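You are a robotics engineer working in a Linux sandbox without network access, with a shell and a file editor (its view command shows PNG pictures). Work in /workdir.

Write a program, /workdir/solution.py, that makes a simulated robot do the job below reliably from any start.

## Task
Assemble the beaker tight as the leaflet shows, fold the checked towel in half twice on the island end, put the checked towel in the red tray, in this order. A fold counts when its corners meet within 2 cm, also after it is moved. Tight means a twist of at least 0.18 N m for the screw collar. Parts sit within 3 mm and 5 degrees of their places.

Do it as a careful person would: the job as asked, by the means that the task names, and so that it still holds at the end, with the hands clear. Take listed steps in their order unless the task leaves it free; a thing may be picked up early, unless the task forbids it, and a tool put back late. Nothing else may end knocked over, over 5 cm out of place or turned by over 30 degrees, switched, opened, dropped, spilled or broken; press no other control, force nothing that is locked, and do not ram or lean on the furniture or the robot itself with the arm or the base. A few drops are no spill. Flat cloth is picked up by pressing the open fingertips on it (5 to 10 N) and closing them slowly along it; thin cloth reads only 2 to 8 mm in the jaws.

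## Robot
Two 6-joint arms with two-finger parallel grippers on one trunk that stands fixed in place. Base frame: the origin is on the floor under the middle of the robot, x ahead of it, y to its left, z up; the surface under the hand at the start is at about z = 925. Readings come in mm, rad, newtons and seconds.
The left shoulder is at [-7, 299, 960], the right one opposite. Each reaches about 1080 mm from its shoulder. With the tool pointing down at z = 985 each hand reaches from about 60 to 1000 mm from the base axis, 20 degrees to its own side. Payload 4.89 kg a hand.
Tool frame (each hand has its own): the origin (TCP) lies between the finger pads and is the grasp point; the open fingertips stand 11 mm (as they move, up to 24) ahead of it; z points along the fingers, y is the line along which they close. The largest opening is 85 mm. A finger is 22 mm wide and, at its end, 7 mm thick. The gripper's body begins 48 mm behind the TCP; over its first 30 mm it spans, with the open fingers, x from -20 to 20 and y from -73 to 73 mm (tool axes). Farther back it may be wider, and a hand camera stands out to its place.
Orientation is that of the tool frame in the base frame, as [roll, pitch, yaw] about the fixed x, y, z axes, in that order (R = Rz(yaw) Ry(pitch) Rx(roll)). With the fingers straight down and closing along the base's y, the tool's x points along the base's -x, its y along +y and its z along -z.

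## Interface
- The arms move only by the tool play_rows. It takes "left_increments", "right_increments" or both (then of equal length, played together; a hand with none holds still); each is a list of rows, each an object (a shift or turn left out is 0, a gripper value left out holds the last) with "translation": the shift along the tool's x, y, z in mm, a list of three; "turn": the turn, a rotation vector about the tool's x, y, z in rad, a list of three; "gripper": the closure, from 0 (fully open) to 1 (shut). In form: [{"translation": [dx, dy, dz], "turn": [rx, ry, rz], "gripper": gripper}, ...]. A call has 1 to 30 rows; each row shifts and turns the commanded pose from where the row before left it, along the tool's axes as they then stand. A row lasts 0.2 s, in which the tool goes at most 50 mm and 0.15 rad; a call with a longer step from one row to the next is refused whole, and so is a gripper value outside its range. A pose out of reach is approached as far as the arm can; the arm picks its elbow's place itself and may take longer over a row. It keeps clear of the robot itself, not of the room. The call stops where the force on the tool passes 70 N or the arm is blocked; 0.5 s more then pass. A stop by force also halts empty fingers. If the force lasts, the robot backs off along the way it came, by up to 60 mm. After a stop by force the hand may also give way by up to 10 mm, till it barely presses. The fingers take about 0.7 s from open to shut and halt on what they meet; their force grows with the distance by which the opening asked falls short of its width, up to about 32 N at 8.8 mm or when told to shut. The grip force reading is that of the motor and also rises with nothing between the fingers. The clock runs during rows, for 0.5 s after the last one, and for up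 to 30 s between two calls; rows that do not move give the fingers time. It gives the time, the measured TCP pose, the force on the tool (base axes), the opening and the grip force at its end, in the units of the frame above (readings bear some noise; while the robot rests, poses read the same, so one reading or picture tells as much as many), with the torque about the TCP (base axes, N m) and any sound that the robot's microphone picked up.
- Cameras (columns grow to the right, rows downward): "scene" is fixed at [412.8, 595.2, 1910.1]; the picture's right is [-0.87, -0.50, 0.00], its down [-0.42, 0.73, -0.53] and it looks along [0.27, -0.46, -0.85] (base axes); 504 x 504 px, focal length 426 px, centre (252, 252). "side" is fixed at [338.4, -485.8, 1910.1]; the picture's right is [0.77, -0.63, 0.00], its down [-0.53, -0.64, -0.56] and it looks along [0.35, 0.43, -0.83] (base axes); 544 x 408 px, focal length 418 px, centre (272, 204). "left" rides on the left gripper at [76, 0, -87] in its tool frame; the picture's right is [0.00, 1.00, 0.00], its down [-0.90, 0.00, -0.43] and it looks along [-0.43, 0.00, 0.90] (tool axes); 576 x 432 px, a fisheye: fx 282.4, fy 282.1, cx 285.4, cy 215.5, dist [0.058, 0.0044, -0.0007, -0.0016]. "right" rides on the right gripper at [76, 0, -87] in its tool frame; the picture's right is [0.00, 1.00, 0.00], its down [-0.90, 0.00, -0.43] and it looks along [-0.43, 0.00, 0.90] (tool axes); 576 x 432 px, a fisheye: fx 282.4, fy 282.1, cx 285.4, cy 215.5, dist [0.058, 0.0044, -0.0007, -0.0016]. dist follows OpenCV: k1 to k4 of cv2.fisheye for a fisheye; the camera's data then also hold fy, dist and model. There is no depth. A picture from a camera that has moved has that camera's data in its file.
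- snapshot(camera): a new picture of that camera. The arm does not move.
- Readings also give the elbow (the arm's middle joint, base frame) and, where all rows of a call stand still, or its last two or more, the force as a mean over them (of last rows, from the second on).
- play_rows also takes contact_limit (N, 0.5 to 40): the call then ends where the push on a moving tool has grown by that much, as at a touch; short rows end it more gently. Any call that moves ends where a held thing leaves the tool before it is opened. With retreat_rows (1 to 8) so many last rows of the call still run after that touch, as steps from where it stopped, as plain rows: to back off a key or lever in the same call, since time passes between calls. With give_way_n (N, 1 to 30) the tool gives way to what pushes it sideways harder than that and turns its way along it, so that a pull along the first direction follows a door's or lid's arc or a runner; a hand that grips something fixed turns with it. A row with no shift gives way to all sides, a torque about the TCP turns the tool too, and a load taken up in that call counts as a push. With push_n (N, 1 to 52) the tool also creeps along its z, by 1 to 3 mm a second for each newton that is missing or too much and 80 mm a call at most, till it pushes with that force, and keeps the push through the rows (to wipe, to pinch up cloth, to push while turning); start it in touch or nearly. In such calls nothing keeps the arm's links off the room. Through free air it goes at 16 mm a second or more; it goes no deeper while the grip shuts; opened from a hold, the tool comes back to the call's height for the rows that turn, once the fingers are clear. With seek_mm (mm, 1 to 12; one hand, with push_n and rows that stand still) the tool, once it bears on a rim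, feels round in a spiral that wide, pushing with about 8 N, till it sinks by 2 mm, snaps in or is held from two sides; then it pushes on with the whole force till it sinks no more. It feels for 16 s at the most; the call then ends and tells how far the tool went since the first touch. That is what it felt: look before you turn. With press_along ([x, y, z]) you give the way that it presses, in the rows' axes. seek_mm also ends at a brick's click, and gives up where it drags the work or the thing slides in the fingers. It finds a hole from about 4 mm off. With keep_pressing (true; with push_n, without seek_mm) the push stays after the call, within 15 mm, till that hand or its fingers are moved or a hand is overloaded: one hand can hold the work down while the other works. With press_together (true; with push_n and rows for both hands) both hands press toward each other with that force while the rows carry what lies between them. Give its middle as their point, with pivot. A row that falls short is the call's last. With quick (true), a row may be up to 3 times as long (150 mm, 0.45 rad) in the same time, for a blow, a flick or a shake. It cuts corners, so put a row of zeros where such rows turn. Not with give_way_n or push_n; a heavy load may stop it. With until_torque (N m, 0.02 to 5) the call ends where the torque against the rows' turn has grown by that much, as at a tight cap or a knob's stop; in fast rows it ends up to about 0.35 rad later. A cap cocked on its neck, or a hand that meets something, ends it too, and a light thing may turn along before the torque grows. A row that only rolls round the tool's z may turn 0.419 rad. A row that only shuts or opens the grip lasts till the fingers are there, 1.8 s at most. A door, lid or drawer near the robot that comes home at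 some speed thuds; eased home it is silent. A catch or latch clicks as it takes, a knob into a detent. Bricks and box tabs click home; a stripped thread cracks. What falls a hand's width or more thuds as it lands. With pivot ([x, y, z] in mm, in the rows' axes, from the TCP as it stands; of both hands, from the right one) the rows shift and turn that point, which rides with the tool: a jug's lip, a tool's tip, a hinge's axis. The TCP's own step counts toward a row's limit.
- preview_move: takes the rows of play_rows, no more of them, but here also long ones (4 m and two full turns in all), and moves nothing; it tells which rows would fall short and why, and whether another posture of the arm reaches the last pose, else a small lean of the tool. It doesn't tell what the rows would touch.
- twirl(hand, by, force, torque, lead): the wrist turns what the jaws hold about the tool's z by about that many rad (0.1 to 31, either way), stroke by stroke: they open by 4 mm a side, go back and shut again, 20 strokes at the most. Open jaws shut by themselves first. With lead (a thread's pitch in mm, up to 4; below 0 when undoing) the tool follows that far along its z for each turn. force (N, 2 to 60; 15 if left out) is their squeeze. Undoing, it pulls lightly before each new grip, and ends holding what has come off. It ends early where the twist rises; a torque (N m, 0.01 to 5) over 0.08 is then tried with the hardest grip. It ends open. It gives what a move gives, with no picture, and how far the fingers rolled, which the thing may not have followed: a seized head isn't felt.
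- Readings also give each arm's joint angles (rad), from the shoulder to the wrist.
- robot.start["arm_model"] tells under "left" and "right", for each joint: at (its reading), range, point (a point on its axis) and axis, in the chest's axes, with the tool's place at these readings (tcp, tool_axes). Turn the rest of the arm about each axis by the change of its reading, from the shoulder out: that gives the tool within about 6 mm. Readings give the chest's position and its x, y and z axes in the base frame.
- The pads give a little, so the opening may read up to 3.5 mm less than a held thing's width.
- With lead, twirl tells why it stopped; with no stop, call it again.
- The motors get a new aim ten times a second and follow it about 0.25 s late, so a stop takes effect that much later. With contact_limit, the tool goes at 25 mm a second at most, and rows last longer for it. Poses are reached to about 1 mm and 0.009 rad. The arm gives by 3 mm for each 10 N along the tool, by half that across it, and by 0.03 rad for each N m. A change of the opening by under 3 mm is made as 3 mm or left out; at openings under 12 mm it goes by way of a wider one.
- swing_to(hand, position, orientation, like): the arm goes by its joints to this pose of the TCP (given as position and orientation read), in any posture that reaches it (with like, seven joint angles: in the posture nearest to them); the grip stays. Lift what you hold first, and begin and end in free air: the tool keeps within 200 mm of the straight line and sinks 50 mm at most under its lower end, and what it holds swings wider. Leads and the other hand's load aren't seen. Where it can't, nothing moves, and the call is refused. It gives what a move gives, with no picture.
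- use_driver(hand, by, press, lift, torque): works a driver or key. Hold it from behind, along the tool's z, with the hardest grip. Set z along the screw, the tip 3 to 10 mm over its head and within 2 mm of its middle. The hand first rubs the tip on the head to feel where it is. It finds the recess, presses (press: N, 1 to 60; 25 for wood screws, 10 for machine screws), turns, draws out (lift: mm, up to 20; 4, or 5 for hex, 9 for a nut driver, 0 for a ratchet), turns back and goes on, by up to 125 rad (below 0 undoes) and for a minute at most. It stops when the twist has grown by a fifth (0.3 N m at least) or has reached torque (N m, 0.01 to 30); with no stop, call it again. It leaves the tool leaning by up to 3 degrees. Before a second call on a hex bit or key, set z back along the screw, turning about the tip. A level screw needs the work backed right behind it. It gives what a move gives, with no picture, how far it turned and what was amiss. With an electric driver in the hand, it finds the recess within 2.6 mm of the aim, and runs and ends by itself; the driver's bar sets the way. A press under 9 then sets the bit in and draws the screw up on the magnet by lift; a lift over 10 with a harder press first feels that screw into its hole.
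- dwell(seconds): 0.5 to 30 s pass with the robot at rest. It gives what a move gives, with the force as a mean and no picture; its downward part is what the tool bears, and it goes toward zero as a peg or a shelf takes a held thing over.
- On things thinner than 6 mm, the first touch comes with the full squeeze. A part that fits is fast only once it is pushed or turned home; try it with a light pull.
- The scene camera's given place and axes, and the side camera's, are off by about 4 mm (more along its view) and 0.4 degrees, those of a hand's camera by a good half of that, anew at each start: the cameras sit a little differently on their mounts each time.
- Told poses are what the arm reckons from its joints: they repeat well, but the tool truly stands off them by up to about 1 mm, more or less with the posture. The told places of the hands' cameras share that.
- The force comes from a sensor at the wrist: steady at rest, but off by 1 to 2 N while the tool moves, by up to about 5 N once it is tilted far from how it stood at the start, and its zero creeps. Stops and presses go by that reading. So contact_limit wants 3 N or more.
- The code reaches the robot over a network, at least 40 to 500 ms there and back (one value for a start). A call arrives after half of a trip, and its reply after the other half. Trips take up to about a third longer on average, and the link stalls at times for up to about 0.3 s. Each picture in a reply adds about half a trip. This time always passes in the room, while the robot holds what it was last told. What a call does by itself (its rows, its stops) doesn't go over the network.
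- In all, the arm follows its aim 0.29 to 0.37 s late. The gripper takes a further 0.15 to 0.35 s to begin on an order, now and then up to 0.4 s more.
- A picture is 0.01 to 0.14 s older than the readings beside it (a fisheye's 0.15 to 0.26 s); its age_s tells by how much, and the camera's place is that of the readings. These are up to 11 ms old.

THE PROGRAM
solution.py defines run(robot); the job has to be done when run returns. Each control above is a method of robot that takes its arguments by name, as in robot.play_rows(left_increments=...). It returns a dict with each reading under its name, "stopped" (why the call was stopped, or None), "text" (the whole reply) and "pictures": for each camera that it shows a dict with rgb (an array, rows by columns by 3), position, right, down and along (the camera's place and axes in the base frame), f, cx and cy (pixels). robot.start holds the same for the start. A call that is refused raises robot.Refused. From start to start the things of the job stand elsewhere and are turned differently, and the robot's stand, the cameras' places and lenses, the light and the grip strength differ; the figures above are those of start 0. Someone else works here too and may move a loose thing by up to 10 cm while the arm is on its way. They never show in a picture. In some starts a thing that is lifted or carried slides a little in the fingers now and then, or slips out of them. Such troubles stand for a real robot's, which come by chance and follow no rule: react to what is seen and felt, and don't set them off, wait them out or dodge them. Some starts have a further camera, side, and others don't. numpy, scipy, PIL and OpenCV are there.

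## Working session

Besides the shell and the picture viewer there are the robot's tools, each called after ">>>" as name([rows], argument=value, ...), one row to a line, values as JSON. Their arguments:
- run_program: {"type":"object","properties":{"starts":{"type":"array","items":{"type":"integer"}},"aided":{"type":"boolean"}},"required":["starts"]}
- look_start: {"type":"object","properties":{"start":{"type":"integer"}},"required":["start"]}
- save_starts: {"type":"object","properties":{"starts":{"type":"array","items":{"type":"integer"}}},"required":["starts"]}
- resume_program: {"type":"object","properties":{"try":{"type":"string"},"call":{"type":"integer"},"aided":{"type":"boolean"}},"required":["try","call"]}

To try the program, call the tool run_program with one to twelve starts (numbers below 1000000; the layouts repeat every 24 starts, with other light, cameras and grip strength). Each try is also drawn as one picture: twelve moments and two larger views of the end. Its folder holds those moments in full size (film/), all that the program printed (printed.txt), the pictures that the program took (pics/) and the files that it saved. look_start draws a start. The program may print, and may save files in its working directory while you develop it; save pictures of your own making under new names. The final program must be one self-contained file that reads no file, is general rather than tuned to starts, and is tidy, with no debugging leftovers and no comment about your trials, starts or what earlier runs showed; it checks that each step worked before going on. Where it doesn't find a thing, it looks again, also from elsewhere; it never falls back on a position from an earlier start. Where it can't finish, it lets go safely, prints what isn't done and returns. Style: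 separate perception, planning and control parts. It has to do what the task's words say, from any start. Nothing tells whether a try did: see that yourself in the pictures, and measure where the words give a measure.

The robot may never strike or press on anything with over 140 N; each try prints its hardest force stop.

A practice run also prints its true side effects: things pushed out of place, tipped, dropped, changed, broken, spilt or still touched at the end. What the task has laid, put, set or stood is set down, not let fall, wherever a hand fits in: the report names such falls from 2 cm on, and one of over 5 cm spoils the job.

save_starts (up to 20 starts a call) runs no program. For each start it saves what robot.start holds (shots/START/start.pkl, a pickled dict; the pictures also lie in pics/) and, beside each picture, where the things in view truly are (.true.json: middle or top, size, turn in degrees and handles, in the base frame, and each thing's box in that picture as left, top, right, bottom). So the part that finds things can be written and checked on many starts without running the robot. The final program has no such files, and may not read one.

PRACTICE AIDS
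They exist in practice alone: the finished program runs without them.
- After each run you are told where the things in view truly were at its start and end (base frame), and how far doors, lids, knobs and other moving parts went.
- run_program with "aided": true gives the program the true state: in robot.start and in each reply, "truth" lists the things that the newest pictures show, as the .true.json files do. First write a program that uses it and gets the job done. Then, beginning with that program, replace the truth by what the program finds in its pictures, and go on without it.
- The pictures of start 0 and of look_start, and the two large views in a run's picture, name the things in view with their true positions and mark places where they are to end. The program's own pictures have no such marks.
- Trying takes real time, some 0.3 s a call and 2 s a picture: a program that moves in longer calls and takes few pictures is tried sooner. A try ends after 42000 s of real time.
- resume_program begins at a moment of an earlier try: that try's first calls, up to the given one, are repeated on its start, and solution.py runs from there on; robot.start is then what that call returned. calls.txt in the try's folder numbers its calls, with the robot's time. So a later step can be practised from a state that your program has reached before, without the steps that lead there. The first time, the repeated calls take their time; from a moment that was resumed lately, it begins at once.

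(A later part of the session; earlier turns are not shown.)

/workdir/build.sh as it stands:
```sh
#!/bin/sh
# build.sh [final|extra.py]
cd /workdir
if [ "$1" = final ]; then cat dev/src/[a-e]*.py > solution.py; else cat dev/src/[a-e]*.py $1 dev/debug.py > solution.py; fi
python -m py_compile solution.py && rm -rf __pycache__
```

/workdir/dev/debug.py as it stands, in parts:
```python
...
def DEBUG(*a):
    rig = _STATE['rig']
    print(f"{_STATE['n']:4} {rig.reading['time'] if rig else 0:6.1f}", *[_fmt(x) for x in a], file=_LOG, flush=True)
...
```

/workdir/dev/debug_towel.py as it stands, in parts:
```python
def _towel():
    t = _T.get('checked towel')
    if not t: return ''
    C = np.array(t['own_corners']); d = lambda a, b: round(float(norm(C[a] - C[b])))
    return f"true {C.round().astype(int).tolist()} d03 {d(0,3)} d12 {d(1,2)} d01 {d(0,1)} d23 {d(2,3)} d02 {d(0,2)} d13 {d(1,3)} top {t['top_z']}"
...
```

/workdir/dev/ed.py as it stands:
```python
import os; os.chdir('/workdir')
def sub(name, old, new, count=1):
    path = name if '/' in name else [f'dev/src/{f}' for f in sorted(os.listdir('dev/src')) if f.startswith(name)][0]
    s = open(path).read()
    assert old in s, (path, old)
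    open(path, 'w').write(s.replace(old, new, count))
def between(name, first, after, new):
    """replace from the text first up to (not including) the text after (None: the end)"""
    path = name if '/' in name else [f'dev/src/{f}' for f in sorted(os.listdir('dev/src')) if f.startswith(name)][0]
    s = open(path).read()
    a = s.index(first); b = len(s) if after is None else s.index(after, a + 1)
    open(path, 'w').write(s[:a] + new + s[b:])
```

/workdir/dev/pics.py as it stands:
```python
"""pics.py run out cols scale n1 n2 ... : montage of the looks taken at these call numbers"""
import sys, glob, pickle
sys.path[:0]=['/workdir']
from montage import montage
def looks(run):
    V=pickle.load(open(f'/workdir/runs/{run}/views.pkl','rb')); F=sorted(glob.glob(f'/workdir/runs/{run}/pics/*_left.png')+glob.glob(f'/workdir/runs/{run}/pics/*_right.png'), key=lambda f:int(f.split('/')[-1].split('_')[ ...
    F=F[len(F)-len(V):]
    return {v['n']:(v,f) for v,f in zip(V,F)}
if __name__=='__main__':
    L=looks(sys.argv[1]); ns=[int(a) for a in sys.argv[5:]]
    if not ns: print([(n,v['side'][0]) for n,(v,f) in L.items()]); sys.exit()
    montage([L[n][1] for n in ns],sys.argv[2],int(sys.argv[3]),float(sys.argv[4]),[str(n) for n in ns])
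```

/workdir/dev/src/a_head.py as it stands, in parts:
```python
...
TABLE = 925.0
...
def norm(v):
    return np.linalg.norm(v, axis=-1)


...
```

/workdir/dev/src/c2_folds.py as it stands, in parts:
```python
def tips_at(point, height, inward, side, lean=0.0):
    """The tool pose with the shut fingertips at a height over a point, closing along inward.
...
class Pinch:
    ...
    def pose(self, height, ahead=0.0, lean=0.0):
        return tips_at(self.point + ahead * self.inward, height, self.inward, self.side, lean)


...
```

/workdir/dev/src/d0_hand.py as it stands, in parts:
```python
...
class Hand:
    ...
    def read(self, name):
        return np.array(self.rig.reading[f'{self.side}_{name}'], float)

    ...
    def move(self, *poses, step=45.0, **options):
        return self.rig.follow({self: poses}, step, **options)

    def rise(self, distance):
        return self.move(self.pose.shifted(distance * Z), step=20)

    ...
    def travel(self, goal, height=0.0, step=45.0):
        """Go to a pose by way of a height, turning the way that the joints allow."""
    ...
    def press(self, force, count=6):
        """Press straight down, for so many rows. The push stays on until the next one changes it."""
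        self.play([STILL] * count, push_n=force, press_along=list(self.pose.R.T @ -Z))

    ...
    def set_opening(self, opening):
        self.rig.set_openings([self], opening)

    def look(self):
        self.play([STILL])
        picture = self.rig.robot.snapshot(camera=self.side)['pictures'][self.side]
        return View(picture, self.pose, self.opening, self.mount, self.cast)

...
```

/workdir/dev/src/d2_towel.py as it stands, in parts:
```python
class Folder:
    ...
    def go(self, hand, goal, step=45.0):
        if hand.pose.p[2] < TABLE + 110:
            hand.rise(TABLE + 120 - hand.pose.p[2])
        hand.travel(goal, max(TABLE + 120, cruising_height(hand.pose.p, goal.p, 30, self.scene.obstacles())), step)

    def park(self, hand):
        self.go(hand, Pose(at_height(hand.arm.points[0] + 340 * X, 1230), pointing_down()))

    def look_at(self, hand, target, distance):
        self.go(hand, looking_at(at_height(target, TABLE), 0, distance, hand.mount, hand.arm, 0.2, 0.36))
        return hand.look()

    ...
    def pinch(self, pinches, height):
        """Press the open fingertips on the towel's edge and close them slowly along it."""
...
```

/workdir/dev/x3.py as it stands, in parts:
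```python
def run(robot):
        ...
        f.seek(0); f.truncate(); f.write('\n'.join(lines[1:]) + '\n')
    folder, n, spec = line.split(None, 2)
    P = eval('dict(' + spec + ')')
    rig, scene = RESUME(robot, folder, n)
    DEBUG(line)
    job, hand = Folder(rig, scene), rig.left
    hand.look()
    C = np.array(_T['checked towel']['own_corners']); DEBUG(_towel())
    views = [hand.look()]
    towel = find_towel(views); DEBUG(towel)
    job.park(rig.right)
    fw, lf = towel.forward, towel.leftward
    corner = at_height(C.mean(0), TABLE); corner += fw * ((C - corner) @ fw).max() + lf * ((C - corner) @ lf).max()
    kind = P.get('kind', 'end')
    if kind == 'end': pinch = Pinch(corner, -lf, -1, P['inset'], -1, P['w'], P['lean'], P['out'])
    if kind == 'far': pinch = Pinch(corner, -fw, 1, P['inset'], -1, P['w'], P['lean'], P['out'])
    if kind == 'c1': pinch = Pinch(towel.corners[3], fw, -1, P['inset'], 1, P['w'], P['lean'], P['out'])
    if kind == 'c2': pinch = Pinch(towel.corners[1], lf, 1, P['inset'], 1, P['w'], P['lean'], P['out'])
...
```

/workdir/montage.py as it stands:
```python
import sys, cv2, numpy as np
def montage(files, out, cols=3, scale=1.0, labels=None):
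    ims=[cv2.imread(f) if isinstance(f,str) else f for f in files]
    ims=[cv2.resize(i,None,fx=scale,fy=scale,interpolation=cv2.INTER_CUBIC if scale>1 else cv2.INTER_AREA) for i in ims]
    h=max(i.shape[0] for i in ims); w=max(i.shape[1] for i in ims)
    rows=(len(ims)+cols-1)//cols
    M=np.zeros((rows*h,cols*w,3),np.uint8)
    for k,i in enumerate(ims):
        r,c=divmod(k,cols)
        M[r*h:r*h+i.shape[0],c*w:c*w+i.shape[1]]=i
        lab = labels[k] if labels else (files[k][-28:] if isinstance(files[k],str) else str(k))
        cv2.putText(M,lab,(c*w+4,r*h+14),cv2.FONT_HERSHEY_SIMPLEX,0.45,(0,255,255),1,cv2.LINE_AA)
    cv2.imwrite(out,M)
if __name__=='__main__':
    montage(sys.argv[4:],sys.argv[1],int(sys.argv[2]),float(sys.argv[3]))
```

```bash
cd /workdir; cut -c1-220 runs/027_start0/log.txt; python dev/pics.py 027_start0 v/a.png 3 1; cat > dev/zoom.py <<'E'
"""zoom.py run out cols x0 y0 x1 y1 scale first last"""
import sys, cv2
sys.path[:0]=['/workdir','/workdir/dev']
from montage import montage
from pics import looks
L=looks(sys.argv[1]); x0,y0,x1,y1=map(int,sys.argv[4:8]); ks=list(L)[int(sys.argv[9]):int(sys.argv[10])]
montage([cv2.imread(L[n][1])[y0:y1,x0:x1].copy() for n in ks],sys.argv[2],int(sys.argv[3]),float(sys.argv[8]),[str(n) for n in ks])
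E
python dev/zoom.py 027_start0 v/a.png 3 130 130 450 370 1.6 2 20
```

```text
 110  213.8 026_start0 110 inset=25,w=80,lean=0.06,out=4,push=10,stages=3
 112  214.8 true [[596, 204, 928], [593, 206, 929], [590, 202, 936], [598, 205, 926]] d03 3 d12 9 d01 4 d23 13 d02 10 d13 6 top 945.0
 114  216.0 [[449, -6], [606, -8], [594, 205], [449, 206]] size [150.9 212.1] fill 0.97 stray 0 whole True
 123  233.6 pressed (4.70, 0.20) [-0.5  1.6 11. ] [220.  20.  20.]
 126  237.7 closing 54.00 (3.50, -0.10) [ 1.2 -0.3 10.7]
 129  241.8 closing 26.70 (3.70, 1.90) [ 0.2 -2.6 10.7]
 132  245.8 closing 8.10 (3.60, 3.10) [-2.3  0.2 11.2]
 135  247.9 shut 8.10 (3.60, 3.10) [-1.8  0.6 10.8]
 137  248.8 true [[594, 171, 932], [590, 172, 933], [587, 173, 948], [593, 177, 926]] d03 9 d12 15 d01 4 d23 23 d02 18 d13 9 top 964.0
 140  252.5 lift 7.50 true [[593, 161, 983], [589, 162, 985], [587, 163, 1000], [587, 167, 968]] d03 17 d12 15 d01 5 d23 32 d02 18 d13 18 top 1016.0
 143  258.9 hang 7.50 true [[592, 51, 1188], [588, 52, 1190], [585, 53, 1204], [586, 58, 1173]] d03 18 d12 14 d01 5 d23 31 d02 18 d13 18 top 1220.0
 143  258.9 end; real s 179.39
[(112, 'l'), (114, 'l'), (125, 'l'), (128, 'l'), (131, 'l'), (134, 'l'), (137, 'l'), (140, 'l'), (143, 'l')]
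```

View /workdir/v/a.png

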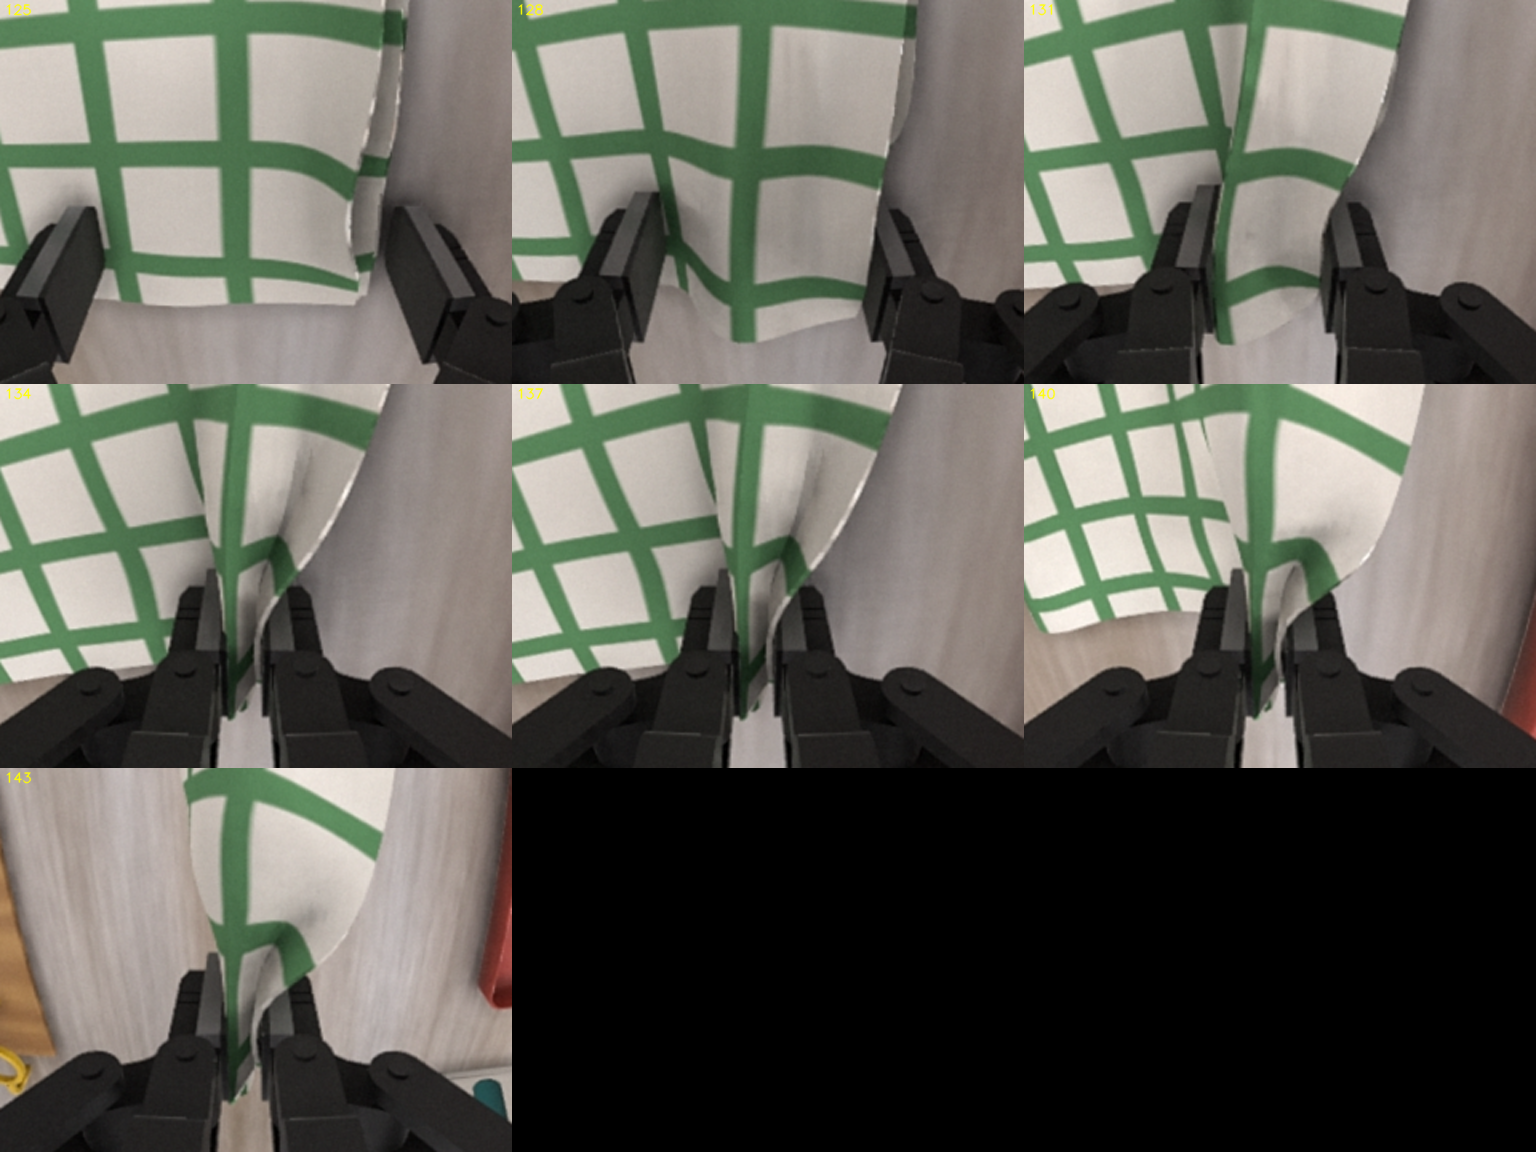

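```bash
cd /workdir && python - <<'E'
exec(open('/workdir/dev/ed.py').read())
between('dev/x3.py', "    hand.move(pinch.pose(60, 10), step=8)", None, '''    length = {'end': 210, 'c2': 210, 'far': 148, 'c1': 148}[kind]
    breadth = 358 - length
    taken = pinch.opening - pinch.outside
    h = length - taken + 12
    hand.move(pinch.pose(40, 0), step=8)
    hand.move(pinch.pose(0.7 * h, 0.35 * h), pinch.pose(1.1 * h, 0.75 * h), pinch.pose(h + 75, 0.8 * h), step=12); hand.look(); DEBUG('hang', hand.opening, _towel())
    tray = scene.tray
    way = max((tray.forward, tray.leftward, -tray.forward, -tray.leftward), key=lambda a: a @ (X if length > 200 else -Y * P.get('sense', 1)))
    middle = tray.centre + (pinch.inset - breadth / 2) * pinch.toward * np.cross(Z, way)
    end, slack = -length / 2 + taken, P.get('slack', 15)
    path = [(end + h + slack - 12, h + 75), (end + h + slack - 12, 1.15 * h), (end + 0.845 * h + slack - 12, h), (end + 0.44 * h, 0.65 * h), (end + 0.07 * h, 0.28 * h), (end, P.get('low', 18))]
    poses = [tips_at(middle + a * way, z, way, pinch.side) for a, z in path]
    hand.travel(poses[0], poses[0].p[2], 15); hand.look()
    hand.move(*poses[1:], step=8); hand.look(); DEBUG('laid', hand.opening, _towel())
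    o = P.get('open', 36)
    hand.set_opening(o); hand.look(); DEBUG('open', _towel())
    hand.move(tips_at(middle + (end - P.get('stroke', 60)) * way, P.get('low', 18), way, pinch.side), step=8)
    hand.rise(100); hand.look(); DEBUG('stroked', _towel())
    job.look_at(hand, tray.centre, 280)
    C = np.array(_T['checked towel']['own_corners']); axes = np.array([-way, np.cross(Z, way), Z])
    print(spec, 'gap', norm(C[:, None] - C).max().round(), ((C - C[3]) @ axes.T)[:3].round().astype(int).tolist(), 'top', _T['checked towel']['top_z'] - 929)
''')
E
cat > dev/queue.txt <<'E'
026_start0 110 inset=25,w=80,lean=0.06,out=4,push=10
026_start0 110 inset=70,w=80,lean=0.06,out=4,push=10
026_start0 110 kind='c2',inset=70,w=80,lean=0.06,out=4,push=10
026_start0 110 kind='c1',inset=100,w=80,lean=0.06,out=4,push=10,stroke=45
E
./build.sh dev/x3.py
```

```text
(no output)
```

>>> resume_program(try="026_start0", call=110, aided=true)

```text
start 0: the program ran to its end; ended at 284 s after 41 calls; force stops 0; side effects: none; picture: runs/028_start0/film.png
truly, at the start (base frame, mm): beaker cup middle [552.0, -256.0, 990.0], turned 13.0 degrees; handle ring middle [827.0, -219.0, 958.0], turned -179.0 degrees; spout middle [670.0, -317.0, 957.0], turned 119.0 degrees; screw collar middle [589.0, -374.0, 948.0], turned -77.0 degrees; spout cover middle [766.0, -387.0, 959.0], turned -73.0 degrees; checked towel middle [700.0, 63.0, 926.0], its own corners [[551.0, 267.0, 926.0], [550.0, -144.0, 926.0], [850.0, -144.0, 926.0], [848.0, 267.0, 926.0]], 100% lying open; island end top [640.0, -62.0, 925.0], turned -90.0 degrees; tray top [630.0, 393.0, 929.0], turned -87.0 degrees
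truly, at the end (base frame, mm): beaker cup middle [436.0, -402.0, 978.0], turned 13.0 degrees; handle ring middle [827.0, -219.0, 958.0], turned -179.0 degrees; spout middle [670.0, -317.0, 957.0], turned 119.0 degrees; screw collar middle [589.0, -374.0, 948.0], turned -77.0 degrees; spout cover middle [766.0, -387.0, 959.0], turned -73.0 degrees; checked towel middle [615.0, 398.0, 937.0], its own corners [[511.0, 432.0, 930.0], [512.0, 433.0, 932.0], [510.0, 434.0, 944.0], [509.0, 419.0, 930.0]], 25% lying open; island end top [640.0, -62.0, 925.0], turned -90.0 degrees; tray top [630.0, 393.0, 929.0], turned -87.0 degrees; red tray middle [630.0, 393.0, 942.0], turned -87.0 degrees; beaker leaflet middle [996.0, 318.0, 1058.0], turned -90.0 degrees; orange t-shirt middle [661.0, -539.0, 955.0], its own corners (two of the hem, then the upper outer ends) [[629.0, -550.0, 934.0], [655.0, -557.0, 926.0], [719.0, -625.0, 926.0], [634.0, -439.0, 927.0]], the middle of its top edge [705.0, -522.0, 927.0], 21% lying open
inset=25,w=80,lean=0.06,out=4,push=10 gap 21.0 [[-3, 13, 0], [-4, 14, 2], [-2, 15, 14]] top 30.0
```

>>> resume_program(try="026_start0", call=110, aided=true)

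```text
start 0: the program ran to its end; ended at 283 s after 40 calls; force stops 0; side effects: none; picture: runs/029_start0/film.png
truly, at the start (base frame, mm): beaker cup middle [552.0, -256.0, 990.0], turned 13.0 degrees; handle ring middle [827.0, -219.0, 958.0], turned -179.0 degrees; spout middle [670.0, -317.0, 957.0], turned 119.0 degrees; screw collar middle [589.0, -374.0, 948.0], turned -77.0 degrees; spout cover middle [766.0, -387.0, 959.0], turned -73.0 degrees; checked towel middle [700.0, 63.0, 926.0], its own corners [[551.0, 267.0, 926.0], [550.0, -144.0, 926.0], [850.0, -144.0, 926.0], [848.0, 267.0, 926.0]], 100% lying open; island end top [640.0, -62.0, 925.0], turned -90.0 degrees; tray top [630.0, 393.0, 929.0], turned -87.0 degrees
truly, at the end (base frame, mm): beaker cup middle [436.0, -402.0, 978.0], turned 13.0 degrees; handle ring middle [827.0, -219.0, 958.0], turned -179.0 degrees; spout middle [670.0, -317.0, 957.0], turned 119.0 degrees; screw collar middle [589.0, -374.0, 948.0], turned -77.0 degrees; spout cover middle [766.0, -387.0, 959.0], turned -73.0 degrees; checked towel middle [597.0, 387.0, 938.0], its own corners [[513.0, 447.0, 931.0], [507.0, 441.0, 931.0], [500.0, 433.0, 930.0], [524.0, 460.0, 930.0]], 24% lying open; island end top [640.0, -62.0, 925.0], turned -90.0 degrees; tray top [630.0, 393.0, 929.0], turned -87.0 degrees; red tray middle [630.0, 393.0, 942.0], turned -87.0 degrees; beaker leaflet middle [996.0, 318.0, 1058.0], turned -90.0 degrees; orange t-shirt middle [661.0, -539.0, 955.0], its own corners (two of the hem, then the upper outer ends) [[629.0, -550.0, 934.0], [655.0, -557.0, 926.0], [719.0, -625.0, 926.0], [634.0, -439.0, 927.0]], the middle of its top edge [705.0, -522.0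, 927.0], 21% lying open
inset=70,w=80,lean=0.06,out=4,push=10 gap 36.0 [[12, -12, 1], [18, -18, 1], [25, -26, 0]] top 39.0
```

>>> resume_program(try="026_start0", call=110, aided=true)

```text
start 0: the program ran to its end; ended at 281 s after 40 calls; force stops 0; side effects: none; picture: runs/030_start0/film.png
truly, at the start (base frame, mm): beaker cup middle [552.0, -256.0, 990.0], turned 13.0 degrees; handle ring middle [827.0, -219.0, 958.0], turned -179.0 degrees; spout middle [670.0, -317.0, 957.0], turned 119.0 degrees; screw collar middle [589.0, -374.0, 948.0], turned -77.0 degrees; spout cover middle [766.0, -387.0, 959.0], turned -73.0 degrees; checked towel middle [700.0, 63.0, 926.0], its own corners [[551.0, 267.0, 926.0], [550.0, -144.0, 926.0], [850.0, -144.0, 926.0], [848.0, 267.0, 926.0]], 100% lying open; island end top [640.0, -62.0, 925.0], turned -90.0 degrees; tray top [630.0, 393.0, 929.0], turned -87.0 degrees
truly, at the end (base frame, mm): beaker cup middle [436.0, -402.0, 978.0], turned 13.0 degrees; handle ring middle [827.0, -219.0, 958.0], turned -179.0 degrees; spout middle [670.0, -317.0, 957.0], turned 119.0 degrees; screw collar middle [589.0, -374.0, 948.0], turned -77.0 degrees; spout cover middle [766.0, -387.0, 959.0], turned -73.0 degrees; checked towel middle [640.0, 384.0, 933.0], its own corners [[744.0, 321.0, 932.0], [753.0, 330.0, 931.0], [736.0, 322.0, 935.0], [743.0, 324.0, 930.0]], 26% lying open; island end top [640.0, -62.0, 925.0], turned -90.0 degrees; tray top [630.0, 393.0, 929.0], turned -87.0 degrees; red tray middle [630.0, 393.0, 942.0], turned -87.0 degrees; beaker leaflet middle [996.0, 318.0, 1058.0], turned -90.0 degrees; orange t-shirt middle [661.0, -539.0, 955.0], its own corners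 (two of the hem, then the upper outer ends) [[629.0, -550.0, 934.0], [655.0, -557.0, 926.0], [719.0, -625.0, 926.0], [634.0, -439.0, 927.0]], the middle of its top edge [705.0, -522.0, 927.0], 21% lying open
kind='c2',inset=70,w=80,lean=0.06,out=4,push=10 gap 19.0 [[-1, -3, 2], [-10, 6, 1], [7, -2, 5]] top 23.0
```

>>> resume_program(try="026_start0", call=110, aided=true)

```text
start 0: the program ran to its end; ended at 250 s after 23 calls; force stops 0; side effects: du towel is still touched; picture: runs/031_start0/film.png
truly, at the start (base frame, mm): beaker cup middle [552.0, -256.0, 990.0], turned 13.0 degrees; handle ring middle [827.0, -219.0, 958.0], turned -179.0 degrees; spout middle [670.0, -317.0, 957.0], turned 119.0 degrees; screw collar middle [589.0, -374.0, 948.0], turned -77.0 degrees; spout cover middle [766.0, -387.0, 959.0], turned -73.0 degrees; checked towel middle [700.0, 63.0, 926.0], its own corners [[551.0, 267.0, 926.0], [550.0, -144.0, 926.0], [850.0, -144.0, 926.0], [848.0, 267.0, 926.0]], 100% lying open; island end top [640.0, -62.0, 925.0], turned -90.0 degrees; tray top [630.0, 393.0, 929.0], turned -87.0 degrees
truly, at the end (base frame, mm): beaker cup middle [436.0, -402.0, 978.0], turned 13.0 degrees; handle ring middle [827.0, -219.0, 958.0], turned -179.0 degrees; spout middle [670.0, -317.0, 957.0], turned 119.0 degrees; screw collar middle [589.0, -374.0, 948.0], turned -77.0 degrees; spout cover middle [766.0, -387.0, 959.0], turned -73.0 degrees; checked towel middle [554.0, 104.0, 1058.0], its own corners [[544.0, 184.0, 984.0], [541.0, 184.0, 1003.0], [556.0, 195.0, 1013.0], [548.0, 175.0, 955.0]], 11% lying open; island end top [640.0, -62.0, 925.0], turned -90.0 degrees; tray top [630.0, 393.0, 929.0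], turned -87.0 degrees; red tray middle [630.0, 393.0, 942.0], turned -87.0 degrees; orange t-shirt middle [661.0, -539.0, 955.0], its own corners (two of the hem, then the upper outer ends) [[629.0, -550.0, 934.0], [655.0, -557.0, 926.0], [719.0, -625.0, 926.0], [634.0, -439.0, 927.0]], the middle of its top edge [705.0, -522.0, 927.0], 21% lying open
<run_path>.Trouble: a pose is out of reach
```

```bash
cd /workdir; for r in 028 029 030; do grep -h "hang\|laid\|open \|stroked\|shut\|pressed" runs/${r}_start0/log.txt | cut -c12-200; echo; done; python - <<'E'
import sys, cv2
sys.path[:0]=['/workdir','/workdir/dev']
from montage import montage
from pics import looks
F=[]
for r in ('028','029','030'):
    L=looks(r+'_start0'); ks=list(L)[-5:]
    F+=[L[k][1] for k in (ks[0],ks[1],ks[2],ks[4])]
montage(F,'v/a.png',4,0.8)
E
```

```text
 pressed (4.60, 0.30) [-0.2  1.3  9.6] [160.  20. -10.]
 shut 8.40 (3.80, 3.30) [-1.3 -1.  10.7]
 hang 8.10 true [[594, 55, 1149], [590, 56, 1152], [587, 56, 1167], [587, 60, 1134]] d03 17 d12 15 d01 5 d23 33 d02 19 d13 19 top 1181.0
 laid 7.20 true [[591, 452, 947], [591, 446, 949], [591, 444, 965], [583, 444, 933]] d03 18 d12 16 d01 6 d23 33 d02 20 d13 18 top 979.0
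 open true [[571, 451, 937], [575, 450, 944], [576, 445, 968], [555, 435, 930]] d03 24 d12 25 d01 8 d23 45 d02 32 d13 29 top 978.0
 stroked true [[511, 432, 930], [512, 433, 932], [510, 434, 944], [509, 419, 930]] d03 13 d12 12 d01 2 d23 21 d02 14 d13 14 top 959.0

 pressed (4.20, 0.00) [-4.2  1.8  9.8] [410. -30. 130.]
 shut 13.50 (2.70, 1.80) [-1.4 -1.9 10.5]
 hang 13.20 true [[582, 85, 1152], [578, 86, 1156], [573, 86, 1179], [582, 91, 1143]] d03 11 d12 24 d01 6 d23 37 d02 28 d13 14 top 1186.0
 laid 9.90 true [[562, 437, 938], [560, 428, 960], [564, 406, 983], [561, 440, 930]] d03 9 d12 32 d01 24 d23 63 d02 55 d13 32 top 989.0
 open true [[557, 438, 933], [554, 430, 941], [551, 423, 961], [565, 456, 930]] d03 20 d12 21 d01 12 d23 47 d02 32 d13 30 top 978.0
 stroked true [[513, 447, 931], [507, 441, 931], [500, 433, 930], [524, 460, 930]] d03 17 d12 11 d01 8 d23 36 d02 19 d13 26 top 968.0

 pressed (-0.30, 3.90) [-1.1 -1.4  9.9] [-310.  -20.    0.]
 shut 6.90 (2.50, 3.00) [-0.6 -2.5 10.1]
 hang 6.90 true [[598, 147, 990], [594, 148, 991], [603, 162, 1014], [597, 138, 985]] d03 10 d12 28 d01 4 d23 38 d02 29 d13 12 top 1182.0
 laid 6.30 true [[743, 322, 932], [754, 331, 930], [738, 322, 935], [741, 325, 930]] d03 4 d12 19 d01 14 d23 7 d02 6 d13 14 top 979.0
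 open true [[744, 321, 932], [756, 330, 930], [740, 322, 935], [743, 324, 930]] d03 4 d12 19 d01 15 d23 6 d02 5 d13 14 top 970.0
 stroked true [[744, 321, 932], [753, 330, 931], [736, 322, 935], [743, 324, 930]] d03 4 d12 19 d01 13 d23 9 d02 9 d13 12 top 952.0
```

View /workdir/v/a.png

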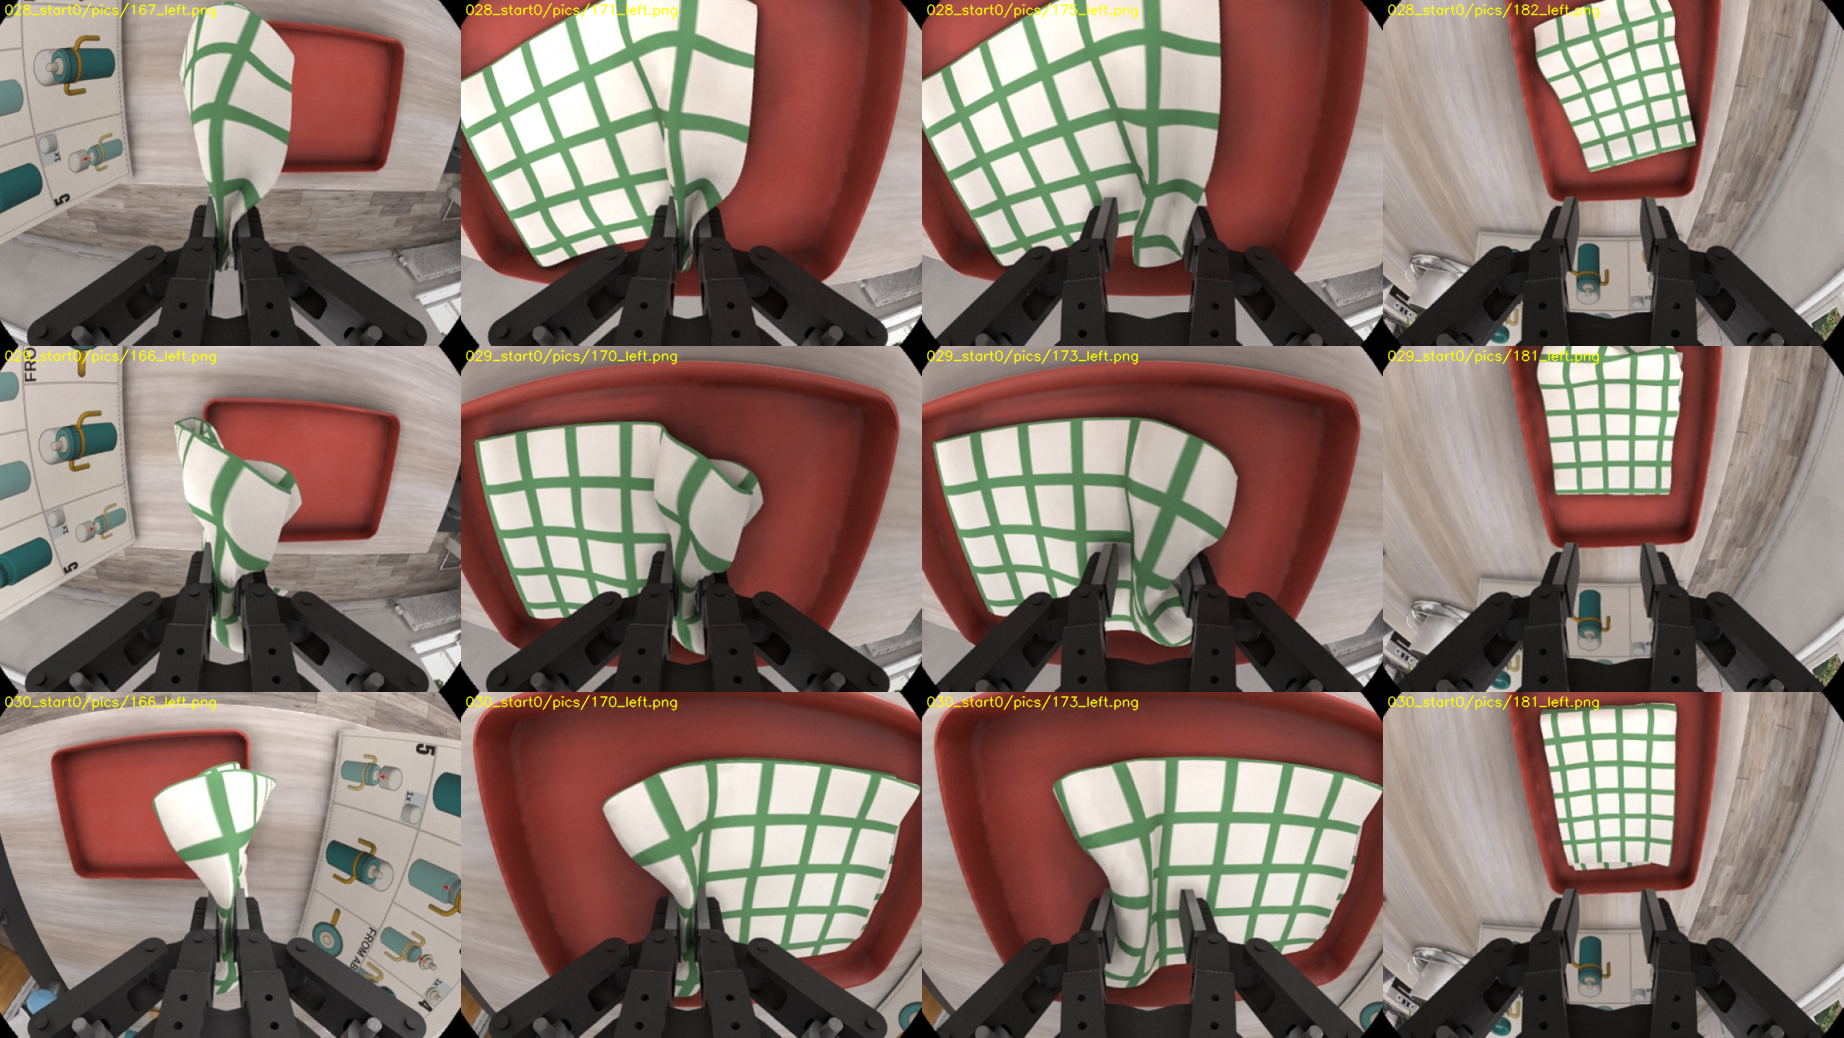

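```bash
cd /workdir && python - <<'E'
exec(open('/workdir/dev/ed.py').read())
sub('dev/x3.py', "    views = [hand.look()]\n", '''    if 'iron' in P:
        hand = rig.right; job.park(rig.left); hand.set_opening(0)
        k = C[:, 2].argmax(); mid = np.array(_T['checked towel']['centre'])
        for back, force, rows in P['iron']:
            spot = C[k] + back * np.sign(mid - C[k]) * [1, 1, 0]
            job.go(hand, tips_at(spot, 30, X, -1))
            hand.move(tips_at(spot, 6, X, -1), step=5)
            hand.press(force, rows); hand.look(); DEBUG('pressed', _towel())
            hand.rise(50); hand.look(); DEBUG('lifted', _towel())
            C = np.array(_T['checked towel']['own_corners'])
            print(back, force, C[:, 2] - TABLE)
        return
    views = [hand.look()]
''')
E
cat > dev/queue.txt <<'E'
026_start0 110 kind='c2',inset=70,w=50,lean=0.08,out=4,push=10,stroke=40
026_start0 110 kind='c2',inset=45,w=62,lean=0.07,out=4,push=10,stroke=50
026_start0 86 iron=[(5,8,8),(5,15,25),(15,10,8)]
E
./build.sh dev/x3.py
```

```text
(no output)
```

>>> resume_program(try="026_start0", call=110, aided=true)

```text
start 0: the program ran to its end; ended at 283 s after 40 calls; force stops 0; side effects: none; picture: runs/032_start0/film.png
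truly, at the start (base frame, mm): beaker cup middle [552.0, -256.0, 990.0], turned 13.0 degrees; handle ring middle [827.0, -219.0, 958.0], turned -179.0 degrees; spout middle [670.0, -317.0, 957.0], turned 119.0 degrees; screw collar middle [589.0, -374.0, 948.0], turned -77.0 degrees; spout cover middle [766.0, -387.0, 959.0], turned -73.0 degrees; checked towel middle [700.0, 63.0, 926.0], its own corners [[551.0, 267.0, 926.0], [550.0, -144.0, 926.0], [850.0, -144.0, 926.0], [848.0, 267.0, 926.0]], 100% lying open; island end top [640.0, -62.0, 925.0], turned -90.0 degrees; tray top [630.0, 393.0, 929.0], turned -87.0 degrees
truly, at the end (base frame, mm): beaker cup middle [436.0, -402.0, 978.0], turned 13.0 degrees; handle ring middle [827.0, -219.0, 958.0], turned -179.0 degrees; spout middle [670.0, -317.0, 957.0], turned 119.0 degrees; screw collar middle [589.0, -374.0, 948.0], turned -77.0 degrees; spout cover middle [766.0, -387.0, 959.0], turned -73.0 degrees; checked towel middle [624.0, 394.0, 935.0], its own corners [[739.0, 330.0, 937.0], [739.0, 368.0, 933.0], [720.0, 337.0, 935.0], [733.0, 354.0, 930.0]], 27% lying open; island end top [640.0, -62.0, 925.0], turned -90.0 degrees; tray top [630.0, 393.0, 929.0], turned -87.0 degrees; red tray middle [630.0, 393.0, 942.0], turned -87.0 degrees; beaker leaflet middle [996.0, 318.0, 1058.0], turned -90.0 degrees; orange t-shirt middle [661.0, -539.0, 955.0], its own corners (two of the hem, then the upper outer ends) [[629.0, -550.0, 934.0], [655.0, -557.0, 926.0], [719.0, -625.0, 926.0], [634.0, -439.0, 927.0]], the middle of its top edge [705.0, -522.0, 927.0], 21% lying open
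kind='c2',inset=70,w=50,lean=0.08,out=4,push=10,stroke=40 gap 38.0 [[-5, -24, 7], [-7, 14, 3], [14, -16, 5]] top 35.0
```

>>> resume_program(try="026_start0", call=110, aided=true)

```text
start 0: the program ran to its end; ended at 287 s after 40 calls; force stops 0; side effects: none; picture: runs/033_start0/film.png
truly, at the start (base frame, mm): beaker cup middle [552.0, -256.0, 990.0], turned 13.0 degrees; handle ring middle [827.0, -219.0, 958.0], turned -179.0 degrees; spout middle [670.0, -317.0, 957.0], turned 119.0 degrees; screw collar middle [589.0, -374.0, 948.0], turned -77.0 degrees; spout cover middle [766.0, -387.0, 959.0], turned -73.0 degrees; checked towel middle [700.0, 63.0, 926.0], its own corners [[551.0, 267.0, 926.0], [550.0, -144.0, 926.0], [850.0, -144.0, 926.0], [848.0, 267.0, 926.0]], 100% lying open; island end top [640.0, -62.0, 925.0], turned -90.0 degrees; tray top [630.0, 393.0, 929.0], turned -87.0 degrees
truly, at the end (base frame, mm): beaker cup middle [436.0, -402.0, 978.0], turned 13.0 degrees; handle ring middle [827.0, -219.0, 958.0], turned -179.0 degrees; spout middle [670.0, -317.0, 957.0], turned 119.0 degrees; screw collar middle [589.0, -374.0, 948.0], turned -77.0 degrees; spout cover middle [766.0, -387.0, 959.0], turned -73.0 degrees; checked towel middle [642.0, 366.0, 943.0], its own corners [[706.0, 297.0, 932.0], [736.0, 316.0, 938.0], [721.0, 304.0, 943.0], [697.0, 296.0, 930.0]], 23% lying open; island end top [640.0, -62.0, 925.0], turned -90.0 degrees; tray top [630.0, 393.0, 929.0], turned -87.0 degrees; red tray middle [630.0, 393.0, 942.0], turned -87.0 degrees; beaker leaflet middle [996.0, 318.0, 1058.0], turned -90.0 degrees; orange t-shirt middle [661.0, -539.0, 955.0], its own corners (two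 of the hem, then the upper outer ends) [[629.0, -550.0, 934.0], [655.0, -557.0, 926.0], [719.0, -625.0, 926.0], [634.0, -439.0, 927.0]], the middle of its top edge [705.0, -522.0, 927.0], 21% lying open
kind='c2',inset=45,w=62,lean=0.07,out=4,push=10,stroke=50 gap 45.0 [[-9, 1, 2], [-40, 18, 8], [-24, 7, 13]] top 37.0
```

>>> resume_program(try="026_start0", call=86, aided=true)

```text
start 0: the program ran to its end; ended at 204 s after 30 calls; force stops 0; side effects: none; picture: runs/034_start0/film.png
truly, at the start (base frame, mm): beaker cup middle [552.0, -256.0, 990.0], turned 13.0 degrees; handle ring middle [827.0, -219.0, 958.0], turned -179.0 degrees; spout middle [670.0, -317.0, 957.0], turned 119.0 degrees; screw collar middle [589.0, -374.0, 948.0], turned -77.0 degrees; spout cover middle [766.0, -387.0, 959.0], turned -73.0 degrees; checked towel middle [700.0, 63.0, 926.0], its own corners [[551.0, 267.0, 926.0], [550.0, -144.0, 926.0], [850.0, -144.0, 926.0], [848.0, 267.0, 926.0]], 100% lying open; island end top [640.0, -62.0, 925.0], turned -90.0 degrees; tray top [630.0, 393.0, 929.0], turned -87.0 degrees
truly, at the end (base frame, mm): beaker cup middle [436.0, -402.0, 978.0], turned 13.0 degrees; handle ring middle [827.0, -219.0, 958.0], turned -179.0 degrees; spout middle [670.0, -317.0, 957.0], turned 119.0 degrees; screw collar middle [589.0, -374.0, 948.0], turned -77.0 degrees; spout cover middle [766.0, -387.0, 959.0], turned -73.0 degrees; checked towel middle [528.0, 64.0, 926.0], its own corners [[594.0, 270.0, 932.0], [601.0, -142.0, 931.0], [598.0, -146.0, 926.0], [597.0, 271.0, 926.0]], 51% lying open; island end top [640.0, -62.0, 925.0], turned -90.0 degrees; tray top [630.0, 393.0, 929.0], turned -87.0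 degrees; drying board middle [700.0, -283.0, 957.0], turned -90.0 degrees; red tray middle [630.0, 393.0, 942.0], turned -87.0 degrees; orange t-shirt middle [661.0, -539.0, 955.0], its own corners (two of the hem, then the upper outer ends) [[629.0, -550.0, 934.0], [655.0, -557.0, 926.0], [719.0, -625.0, 926.0], [634.0, -439.0, 927.0]], the middle of its top edge [705.0, -522.0, 927.0], 21% lying open
5 8 [7. 7. 1. 1.]
5 15 [7. 6. 1. 1.]
15 10 [7. 6. 1. 1.]
```

```bash
cd /workdir; cat dev/queue.txt; cut -c12-200 runs/034_start0/log.txt; for r in 032 033; do grep -h "hang\|laid\|open \|stroked\|shut\|pressed" runs/${r}_start0/log.txt | cut -c12-200; echo; done; python - <<'E'
import sys, cv2
sys.path[:0]=['/workdir','/workdir/dev']
from montage import montage
from pics import looks
F=[]
for r in ('032','033'):
    L=looks(r+'_start0'); ks=list(L)[-7:]
    F+=[L[k][1] for k in (ks[0],ks[2],ks[3],ks[6])]
montage(F,'v/a.png',4,0.8)
E
```

```text
 026_start0 86 iron=[(5,8,8),(5,15,25),(15,10,8)]
 true [[594, 270, 932], [598, -142, 938], [598, -146, 926], [597, 271, 926]] d03 7 d12 13 d01 412 d23 417 d02 416 d13 413 top 938.0
 pressed true [[594, 270, 932], [600, -142, 926], [598, -146, 925], [597, 271, 926]] d03 7 d12 5 d01 412 d23 417 d02 416 d13 413 top 932.0
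 lifted true [[594, 270, 932], [600, -142, 932], [598, -146, 926], [597, 271, 926]] d03 7 d12 7 d01 412 d23 417 d02 416 d13 413 top 932.0
 pressed true [[594, 270, 932], [601, -142, 926], [598, -146, 925], [597, 271, 926]] d03 7 d12 5 d01 412 d23 417 d02 416 d13 413 top 932.0
 lifted true [[594, 270, 932], [601, -142, 931], [598, -146, 926], [597, 271, 926]] d03 7 d12 7 d01 412 d23 417 d02 416 d13 413 top 932.0
 pressed true [[594, 270, 932], [600, -140, 934], [599, -146, 926], [597, 271, 926]] d03 7 d12 10 d01 410 d23 417 d02 416 d13 411 top 934.0
 lifted true [[594, 270, 932], [601, -142, 931], [598, -146, 926], [597, 271, 926]] d03 7 d12 7 d01 412 d23 417 d02 416 d13 413 top 932.0
 end; real s 66.18
 pressed (-0.30, 3.30) [-2.1 -1.3 10.2] [-180.  -60.   10.]
 shut 3.30 (2.40, 2.70) [-0.9 -0.7 10.5]
 hang 3.30 true [[582, 190, 986], [560, 164, 990], [583, 208, 1014], [578, 164, 975]] d03 29 d12 55 d01 34 d23 59 d02 33 d13 23 top 1204.0
 laid 3.30 true [[743, 330, 939], [748, 370, 932], [744, 350, 942], [735, 354, 930]] d03 27 d12 23 d01 41 d23 16 d02 20 d13 21 top 977.0
 open true [[743, 330, 938], [749, 370, 932], [744, 350, 942], [735, 354, 930]] d03 27 d12 23 d01 41 d23 16 d02 20 d13 21 top 974.0
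 stroked true [[739, 330, 937], [739, 368, 933], [720, 337, 935], [733, 354, 930]] d03 26 d12 36 d01 38 d23 22 d02 20 d13 16 top 964.0

 pressed (-0.60, 3.30) [-3.5 -0.7  9.6] [-110. -110.    0.]
 shut 6.90 (3.20, 3.70) [-1.5 -1.3  9.8]
 hang 3.60 true [[632, 166, 987], [602, 159, 994], [616, 189, 1022], [627, 130, 979]] d03 37 d12 43 d01 32 d23 74 d02 45 d13 41 top 1198.0
 laid 3.60 true [[706, 297, 932], [740, 317, 940], [726, 308, 942], [697, 296, 930]] d03 9 d12 17 d01 40 d23 34 d02 25 d13 49 top 979.0
 open true [[706, 297, 932], [741, 317, 939], [727, 310, 940], [697, 296, 930]] d03 9 d12 16 d01 41 d23 35 d02 26 d13 50 top 969.0
 stroked true [[706, 297, 932], [736, 316, 938], [721, 304, 943], [697, 296, 930]] d03 9 d12 20 d01 36 d23 28 d02 20 d13 45 top 966.0
```

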